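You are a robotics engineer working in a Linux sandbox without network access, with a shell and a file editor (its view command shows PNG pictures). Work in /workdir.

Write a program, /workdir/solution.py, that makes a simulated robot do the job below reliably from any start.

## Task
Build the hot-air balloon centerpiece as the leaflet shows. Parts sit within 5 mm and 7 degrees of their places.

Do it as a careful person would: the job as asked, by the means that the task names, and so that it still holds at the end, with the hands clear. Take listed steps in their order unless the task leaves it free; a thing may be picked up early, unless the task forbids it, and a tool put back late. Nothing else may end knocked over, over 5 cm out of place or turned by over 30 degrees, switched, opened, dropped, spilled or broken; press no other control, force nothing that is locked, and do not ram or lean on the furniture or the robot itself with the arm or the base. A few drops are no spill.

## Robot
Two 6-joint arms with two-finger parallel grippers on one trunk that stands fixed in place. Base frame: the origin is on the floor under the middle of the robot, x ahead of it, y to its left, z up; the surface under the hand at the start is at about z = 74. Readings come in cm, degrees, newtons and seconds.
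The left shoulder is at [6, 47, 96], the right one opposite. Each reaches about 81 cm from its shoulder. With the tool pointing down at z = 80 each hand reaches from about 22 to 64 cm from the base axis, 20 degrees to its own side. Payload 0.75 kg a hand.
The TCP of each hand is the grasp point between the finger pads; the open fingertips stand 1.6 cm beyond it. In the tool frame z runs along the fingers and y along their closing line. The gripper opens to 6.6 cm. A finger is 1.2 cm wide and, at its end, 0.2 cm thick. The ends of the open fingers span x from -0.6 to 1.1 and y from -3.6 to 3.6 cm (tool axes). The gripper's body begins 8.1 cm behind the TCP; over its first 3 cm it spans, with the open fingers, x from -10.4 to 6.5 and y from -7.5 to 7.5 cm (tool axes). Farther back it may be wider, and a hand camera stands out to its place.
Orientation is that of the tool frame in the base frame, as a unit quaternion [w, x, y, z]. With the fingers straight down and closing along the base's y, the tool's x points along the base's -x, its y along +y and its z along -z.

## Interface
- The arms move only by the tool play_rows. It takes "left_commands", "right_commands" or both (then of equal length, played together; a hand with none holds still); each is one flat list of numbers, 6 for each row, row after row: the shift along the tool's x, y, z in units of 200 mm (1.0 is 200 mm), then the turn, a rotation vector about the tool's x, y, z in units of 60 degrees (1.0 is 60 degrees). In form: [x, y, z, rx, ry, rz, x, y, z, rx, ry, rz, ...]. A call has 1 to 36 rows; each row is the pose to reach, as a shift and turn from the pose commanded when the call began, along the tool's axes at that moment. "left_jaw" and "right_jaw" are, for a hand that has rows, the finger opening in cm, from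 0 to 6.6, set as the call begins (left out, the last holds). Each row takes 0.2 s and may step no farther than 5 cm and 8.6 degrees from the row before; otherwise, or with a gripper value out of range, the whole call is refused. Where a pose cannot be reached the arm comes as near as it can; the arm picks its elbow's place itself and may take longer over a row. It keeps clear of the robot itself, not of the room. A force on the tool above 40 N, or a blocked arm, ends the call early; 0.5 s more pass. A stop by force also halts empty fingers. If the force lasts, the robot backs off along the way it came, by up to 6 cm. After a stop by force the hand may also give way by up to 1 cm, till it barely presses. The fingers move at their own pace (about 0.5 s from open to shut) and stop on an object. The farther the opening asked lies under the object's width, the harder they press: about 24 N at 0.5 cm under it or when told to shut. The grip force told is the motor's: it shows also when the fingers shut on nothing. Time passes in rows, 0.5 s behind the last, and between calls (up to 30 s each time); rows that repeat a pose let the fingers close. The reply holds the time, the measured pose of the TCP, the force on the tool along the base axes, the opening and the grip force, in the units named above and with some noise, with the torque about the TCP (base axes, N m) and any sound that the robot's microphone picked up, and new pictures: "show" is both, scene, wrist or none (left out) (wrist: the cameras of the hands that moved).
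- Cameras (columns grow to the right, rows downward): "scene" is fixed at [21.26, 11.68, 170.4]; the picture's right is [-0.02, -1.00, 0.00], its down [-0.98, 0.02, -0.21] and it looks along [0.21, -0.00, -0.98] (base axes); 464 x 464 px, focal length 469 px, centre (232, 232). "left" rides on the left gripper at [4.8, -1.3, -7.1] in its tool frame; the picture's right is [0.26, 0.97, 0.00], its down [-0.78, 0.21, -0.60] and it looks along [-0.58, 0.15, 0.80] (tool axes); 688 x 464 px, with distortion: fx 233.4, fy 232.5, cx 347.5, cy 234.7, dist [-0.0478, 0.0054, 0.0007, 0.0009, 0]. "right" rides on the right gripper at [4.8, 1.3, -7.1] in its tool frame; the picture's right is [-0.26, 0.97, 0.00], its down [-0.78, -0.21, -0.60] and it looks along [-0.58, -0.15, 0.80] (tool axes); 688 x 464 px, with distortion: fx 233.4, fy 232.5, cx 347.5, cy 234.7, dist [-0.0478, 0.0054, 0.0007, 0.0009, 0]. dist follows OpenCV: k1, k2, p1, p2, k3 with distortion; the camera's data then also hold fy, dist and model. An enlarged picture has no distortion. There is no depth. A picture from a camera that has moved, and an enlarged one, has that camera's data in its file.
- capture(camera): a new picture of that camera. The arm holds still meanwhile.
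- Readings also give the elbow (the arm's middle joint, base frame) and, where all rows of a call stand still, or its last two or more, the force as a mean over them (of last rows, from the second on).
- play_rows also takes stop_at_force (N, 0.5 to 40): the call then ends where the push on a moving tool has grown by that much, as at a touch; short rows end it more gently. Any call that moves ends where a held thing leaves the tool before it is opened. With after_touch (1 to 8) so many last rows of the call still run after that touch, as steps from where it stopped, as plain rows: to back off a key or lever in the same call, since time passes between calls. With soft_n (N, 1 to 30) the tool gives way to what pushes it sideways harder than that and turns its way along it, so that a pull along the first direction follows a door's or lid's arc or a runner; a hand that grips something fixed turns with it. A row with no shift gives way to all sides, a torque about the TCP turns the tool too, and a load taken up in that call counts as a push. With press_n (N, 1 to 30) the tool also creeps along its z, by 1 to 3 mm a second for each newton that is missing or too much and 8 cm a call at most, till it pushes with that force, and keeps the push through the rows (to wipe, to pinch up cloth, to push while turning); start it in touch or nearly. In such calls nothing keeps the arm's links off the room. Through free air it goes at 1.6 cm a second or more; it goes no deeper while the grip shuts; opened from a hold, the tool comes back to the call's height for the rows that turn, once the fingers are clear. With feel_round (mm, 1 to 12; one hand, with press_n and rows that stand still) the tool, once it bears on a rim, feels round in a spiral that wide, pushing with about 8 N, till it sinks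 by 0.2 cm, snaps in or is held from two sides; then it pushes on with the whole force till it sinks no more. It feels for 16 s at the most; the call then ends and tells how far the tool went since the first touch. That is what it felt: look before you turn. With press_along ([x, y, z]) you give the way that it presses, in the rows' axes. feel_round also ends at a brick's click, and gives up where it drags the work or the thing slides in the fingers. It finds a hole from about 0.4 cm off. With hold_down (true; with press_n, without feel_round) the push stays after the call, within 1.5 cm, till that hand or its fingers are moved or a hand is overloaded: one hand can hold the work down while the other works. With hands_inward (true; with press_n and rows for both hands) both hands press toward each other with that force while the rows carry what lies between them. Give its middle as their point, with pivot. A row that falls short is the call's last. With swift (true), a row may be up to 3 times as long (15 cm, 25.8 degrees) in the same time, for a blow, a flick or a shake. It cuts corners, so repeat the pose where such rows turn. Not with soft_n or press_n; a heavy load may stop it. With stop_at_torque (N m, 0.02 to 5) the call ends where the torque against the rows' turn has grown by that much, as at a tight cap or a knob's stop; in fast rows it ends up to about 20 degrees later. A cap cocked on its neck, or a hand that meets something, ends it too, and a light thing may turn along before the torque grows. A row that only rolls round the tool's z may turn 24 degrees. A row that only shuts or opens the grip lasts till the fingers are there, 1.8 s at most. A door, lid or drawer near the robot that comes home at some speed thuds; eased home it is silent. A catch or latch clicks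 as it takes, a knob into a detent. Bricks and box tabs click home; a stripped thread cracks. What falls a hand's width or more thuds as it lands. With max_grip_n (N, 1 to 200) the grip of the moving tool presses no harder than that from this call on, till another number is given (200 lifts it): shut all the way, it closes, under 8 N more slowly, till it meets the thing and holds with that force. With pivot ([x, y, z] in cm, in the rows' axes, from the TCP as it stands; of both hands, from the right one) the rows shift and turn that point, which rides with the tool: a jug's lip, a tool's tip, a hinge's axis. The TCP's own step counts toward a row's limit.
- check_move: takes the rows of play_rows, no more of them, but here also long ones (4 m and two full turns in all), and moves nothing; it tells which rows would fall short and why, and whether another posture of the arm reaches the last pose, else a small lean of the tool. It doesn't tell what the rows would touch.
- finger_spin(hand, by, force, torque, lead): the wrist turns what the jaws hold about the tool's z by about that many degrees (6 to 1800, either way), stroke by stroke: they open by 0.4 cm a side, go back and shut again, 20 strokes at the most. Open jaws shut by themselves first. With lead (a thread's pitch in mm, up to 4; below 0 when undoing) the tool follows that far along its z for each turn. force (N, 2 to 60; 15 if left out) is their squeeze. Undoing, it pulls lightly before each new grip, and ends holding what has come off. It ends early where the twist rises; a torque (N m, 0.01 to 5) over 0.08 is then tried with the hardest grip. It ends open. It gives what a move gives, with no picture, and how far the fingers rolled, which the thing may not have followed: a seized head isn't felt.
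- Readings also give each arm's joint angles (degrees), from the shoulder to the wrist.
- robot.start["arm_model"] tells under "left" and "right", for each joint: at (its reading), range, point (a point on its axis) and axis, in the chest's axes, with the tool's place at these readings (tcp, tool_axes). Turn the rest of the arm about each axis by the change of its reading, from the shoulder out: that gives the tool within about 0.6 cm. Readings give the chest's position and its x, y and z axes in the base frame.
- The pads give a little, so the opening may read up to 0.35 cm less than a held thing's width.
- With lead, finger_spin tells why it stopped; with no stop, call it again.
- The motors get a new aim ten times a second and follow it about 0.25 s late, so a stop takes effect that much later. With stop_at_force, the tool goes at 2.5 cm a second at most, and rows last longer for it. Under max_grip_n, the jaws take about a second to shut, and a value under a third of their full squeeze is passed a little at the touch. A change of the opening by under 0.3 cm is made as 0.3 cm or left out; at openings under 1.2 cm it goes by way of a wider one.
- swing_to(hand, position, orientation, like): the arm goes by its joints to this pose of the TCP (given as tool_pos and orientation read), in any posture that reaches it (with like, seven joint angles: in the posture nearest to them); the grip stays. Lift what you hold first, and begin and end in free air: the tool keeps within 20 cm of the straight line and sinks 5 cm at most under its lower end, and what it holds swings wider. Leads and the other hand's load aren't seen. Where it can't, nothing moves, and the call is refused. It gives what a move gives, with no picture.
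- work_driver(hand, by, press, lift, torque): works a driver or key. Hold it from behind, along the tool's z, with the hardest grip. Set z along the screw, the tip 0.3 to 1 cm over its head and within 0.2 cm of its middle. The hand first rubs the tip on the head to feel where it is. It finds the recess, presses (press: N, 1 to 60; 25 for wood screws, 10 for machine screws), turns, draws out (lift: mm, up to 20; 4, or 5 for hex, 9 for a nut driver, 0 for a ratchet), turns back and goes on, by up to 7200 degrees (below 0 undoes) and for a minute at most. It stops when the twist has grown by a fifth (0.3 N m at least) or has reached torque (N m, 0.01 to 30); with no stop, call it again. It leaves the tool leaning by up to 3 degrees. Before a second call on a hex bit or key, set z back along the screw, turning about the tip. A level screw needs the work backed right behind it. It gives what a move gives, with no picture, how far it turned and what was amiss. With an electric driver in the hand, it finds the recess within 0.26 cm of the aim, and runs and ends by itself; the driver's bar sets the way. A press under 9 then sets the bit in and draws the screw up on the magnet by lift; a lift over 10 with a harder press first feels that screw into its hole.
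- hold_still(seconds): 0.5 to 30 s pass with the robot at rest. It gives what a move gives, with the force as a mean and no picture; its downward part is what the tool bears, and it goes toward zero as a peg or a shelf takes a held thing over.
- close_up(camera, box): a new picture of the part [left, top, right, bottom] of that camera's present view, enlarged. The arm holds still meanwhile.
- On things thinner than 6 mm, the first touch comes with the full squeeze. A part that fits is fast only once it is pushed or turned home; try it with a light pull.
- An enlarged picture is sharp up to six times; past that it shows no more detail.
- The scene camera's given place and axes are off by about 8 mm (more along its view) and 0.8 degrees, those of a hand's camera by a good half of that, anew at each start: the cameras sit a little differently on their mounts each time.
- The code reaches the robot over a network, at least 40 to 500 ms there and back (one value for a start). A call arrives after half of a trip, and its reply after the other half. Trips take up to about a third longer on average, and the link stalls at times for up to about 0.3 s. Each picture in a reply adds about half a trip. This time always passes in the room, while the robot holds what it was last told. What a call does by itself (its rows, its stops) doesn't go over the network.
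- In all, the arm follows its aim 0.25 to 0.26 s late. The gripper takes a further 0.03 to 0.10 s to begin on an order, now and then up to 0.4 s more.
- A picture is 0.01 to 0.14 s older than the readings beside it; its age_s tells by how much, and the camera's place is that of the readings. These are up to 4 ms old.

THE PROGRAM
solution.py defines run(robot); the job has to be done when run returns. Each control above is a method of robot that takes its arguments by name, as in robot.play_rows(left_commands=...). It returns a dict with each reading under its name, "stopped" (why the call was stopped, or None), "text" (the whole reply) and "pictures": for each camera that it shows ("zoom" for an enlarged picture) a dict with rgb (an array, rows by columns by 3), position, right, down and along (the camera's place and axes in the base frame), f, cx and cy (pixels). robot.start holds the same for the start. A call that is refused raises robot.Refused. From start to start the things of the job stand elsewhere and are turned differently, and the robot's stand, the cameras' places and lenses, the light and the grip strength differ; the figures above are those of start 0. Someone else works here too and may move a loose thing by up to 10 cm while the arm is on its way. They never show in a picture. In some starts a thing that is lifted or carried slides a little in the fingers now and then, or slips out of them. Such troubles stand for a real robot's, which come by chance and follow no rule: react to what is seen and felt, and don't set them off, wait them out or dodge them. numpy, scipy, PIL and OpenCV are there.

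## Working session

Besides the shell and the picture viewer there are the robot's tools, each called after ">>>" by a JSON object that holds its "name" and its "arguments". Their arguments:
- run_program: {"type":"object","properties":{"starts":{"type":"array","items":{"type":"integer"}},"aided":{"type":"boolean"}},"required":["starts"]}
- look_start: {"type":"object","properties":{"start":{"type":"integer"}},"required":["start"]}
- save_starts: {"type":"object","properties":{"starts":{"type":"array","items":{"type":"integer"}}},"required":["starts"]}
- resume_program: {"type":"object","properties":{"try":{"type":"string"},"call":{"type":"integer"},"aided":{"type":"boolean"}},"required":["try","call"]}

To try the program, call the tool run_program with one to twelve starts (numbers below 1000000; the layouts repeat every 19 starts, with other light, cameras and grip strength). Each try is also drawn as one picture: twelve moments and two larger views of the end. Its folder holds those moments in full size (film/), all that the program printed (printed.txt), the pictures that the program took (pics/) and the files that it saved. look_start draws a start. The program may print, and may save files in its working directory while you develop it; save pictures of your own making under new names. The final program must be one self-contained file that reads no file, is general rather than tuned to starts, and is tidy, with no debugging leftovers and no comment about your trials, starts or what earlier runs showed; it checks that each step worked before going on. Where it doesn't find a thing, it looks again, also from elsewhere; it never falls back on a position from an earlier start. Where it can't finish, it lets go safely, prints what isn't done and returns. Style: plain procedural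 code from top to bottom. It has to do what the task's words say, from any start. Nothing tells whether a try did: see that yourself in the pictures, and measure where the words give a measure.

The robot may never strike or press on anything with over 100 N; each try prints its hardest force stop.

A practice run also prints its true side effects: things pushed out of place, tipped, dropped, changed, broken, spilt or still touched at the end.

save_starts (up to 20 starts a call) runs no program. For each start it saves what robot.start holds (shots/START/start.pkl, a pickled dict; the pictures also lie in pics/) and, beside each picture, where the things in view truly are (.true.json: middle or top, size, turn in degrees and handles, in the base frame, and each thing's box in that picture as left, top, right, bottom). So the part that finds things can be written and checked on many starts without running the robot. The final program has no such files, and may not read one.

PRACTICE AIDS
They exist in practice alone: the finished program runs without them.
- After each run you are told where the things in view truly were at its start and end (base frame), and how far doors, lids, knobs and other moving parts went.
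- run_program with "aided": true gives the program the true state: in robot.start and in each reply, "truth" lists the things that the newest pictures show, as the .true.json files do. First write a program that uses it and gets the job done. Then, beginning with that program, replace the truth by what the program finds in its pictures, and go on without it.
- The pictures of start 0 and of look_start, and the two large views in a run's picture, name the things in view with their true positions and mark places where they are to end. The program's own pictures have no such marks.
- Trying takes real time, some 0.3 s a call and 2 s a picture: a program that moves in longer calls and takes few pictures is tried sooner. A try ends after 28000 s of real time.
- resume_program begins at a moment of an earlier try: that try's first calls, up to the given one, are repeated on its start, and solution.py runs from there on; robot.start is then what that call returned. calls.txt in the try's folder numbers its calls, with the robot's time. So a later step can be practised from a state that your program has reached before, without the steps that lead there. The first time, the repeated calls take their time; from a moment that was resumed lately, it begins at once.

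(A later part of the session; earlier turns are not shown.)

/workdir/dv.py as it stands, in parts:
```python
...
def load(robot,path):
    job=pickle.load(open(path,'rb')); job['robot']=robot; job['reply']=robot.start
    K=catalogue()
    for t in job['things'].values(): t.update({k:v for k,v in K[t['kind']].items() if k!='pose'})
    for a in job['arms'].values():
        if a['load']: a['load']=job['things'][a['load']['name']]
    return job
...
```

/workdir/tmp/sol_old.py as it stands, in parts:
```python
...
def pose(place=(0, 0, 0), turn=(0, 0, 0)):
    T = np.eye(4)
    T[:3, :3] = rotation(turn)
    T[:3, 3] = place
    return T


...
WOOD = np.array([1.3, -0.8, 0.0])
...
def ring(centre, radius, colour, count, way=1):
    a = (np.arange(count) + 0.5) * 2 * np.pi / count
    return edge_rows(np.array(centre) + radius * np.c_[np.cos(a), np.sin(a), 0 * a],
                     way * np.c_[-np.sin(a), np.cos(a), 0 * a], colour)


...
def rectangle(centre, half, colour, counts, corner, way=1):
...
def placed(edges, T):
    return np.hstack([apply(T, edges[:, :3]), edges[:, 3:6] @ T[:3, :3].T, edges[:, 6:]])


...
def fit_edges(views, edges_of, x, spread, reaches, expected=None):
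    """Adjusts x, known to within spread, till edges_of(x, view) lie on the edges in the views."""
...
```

View /workdir/tmp/a.png

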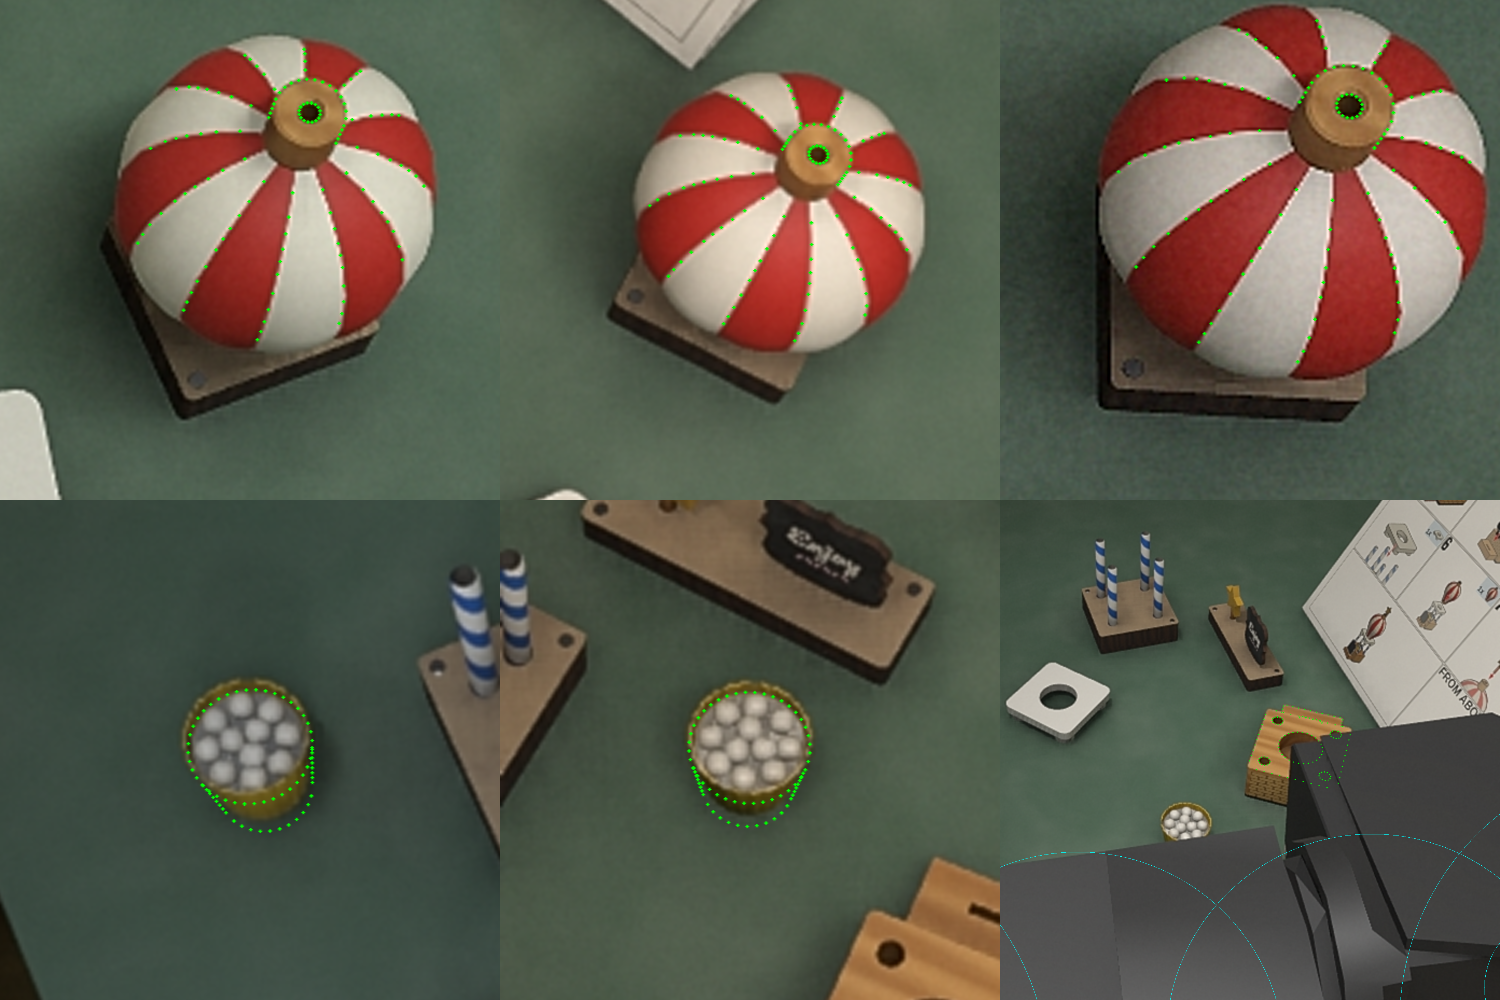

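```bash
cd /workdir; cat > tmp/t8.py <<'E'
import sys; sys.path.insert(0,'/workdir'); sys.path.insert(0,'/workdir/tmp')
from sol_old import *
import pickle
o=pickle.load(open('runs/009_start14/out.pkl','rb'))
T=pose((52.5,16.25,74),(0,0,-90))
f=fit_edges(o['signs'],lambda x,V:placed(rectangle((x[0],x[1],x[4]),x[2:4],WOOD,(12,12),.4),T),[0,0,6.3,2,1.7],[.3,.1,.3,.1,.1],(24,16,8,4,3)); print(f['share'],f['x'])
YEL=np.array([.5,.4,-.9])
f=fit_edges(o['cup'][:2],lambda x,V:placed(ring((x[0],x[1],x[2]),x[3],-YEL,40),pose((32.4,16.2,74))),[0.05,0,2.9,1.95],[.03,.03,.3,.2],(16,8,4,3)); print(f['share'],f['x'])
E
python3 tmp/t8.py
```

```text
0.6927083333333334 [ 0.31350675 -0.03946251  6.50189325  2.00562965  1.71497997]
0.575 [0.03411355 0.03828408 2.86054565 2.01349995]
```

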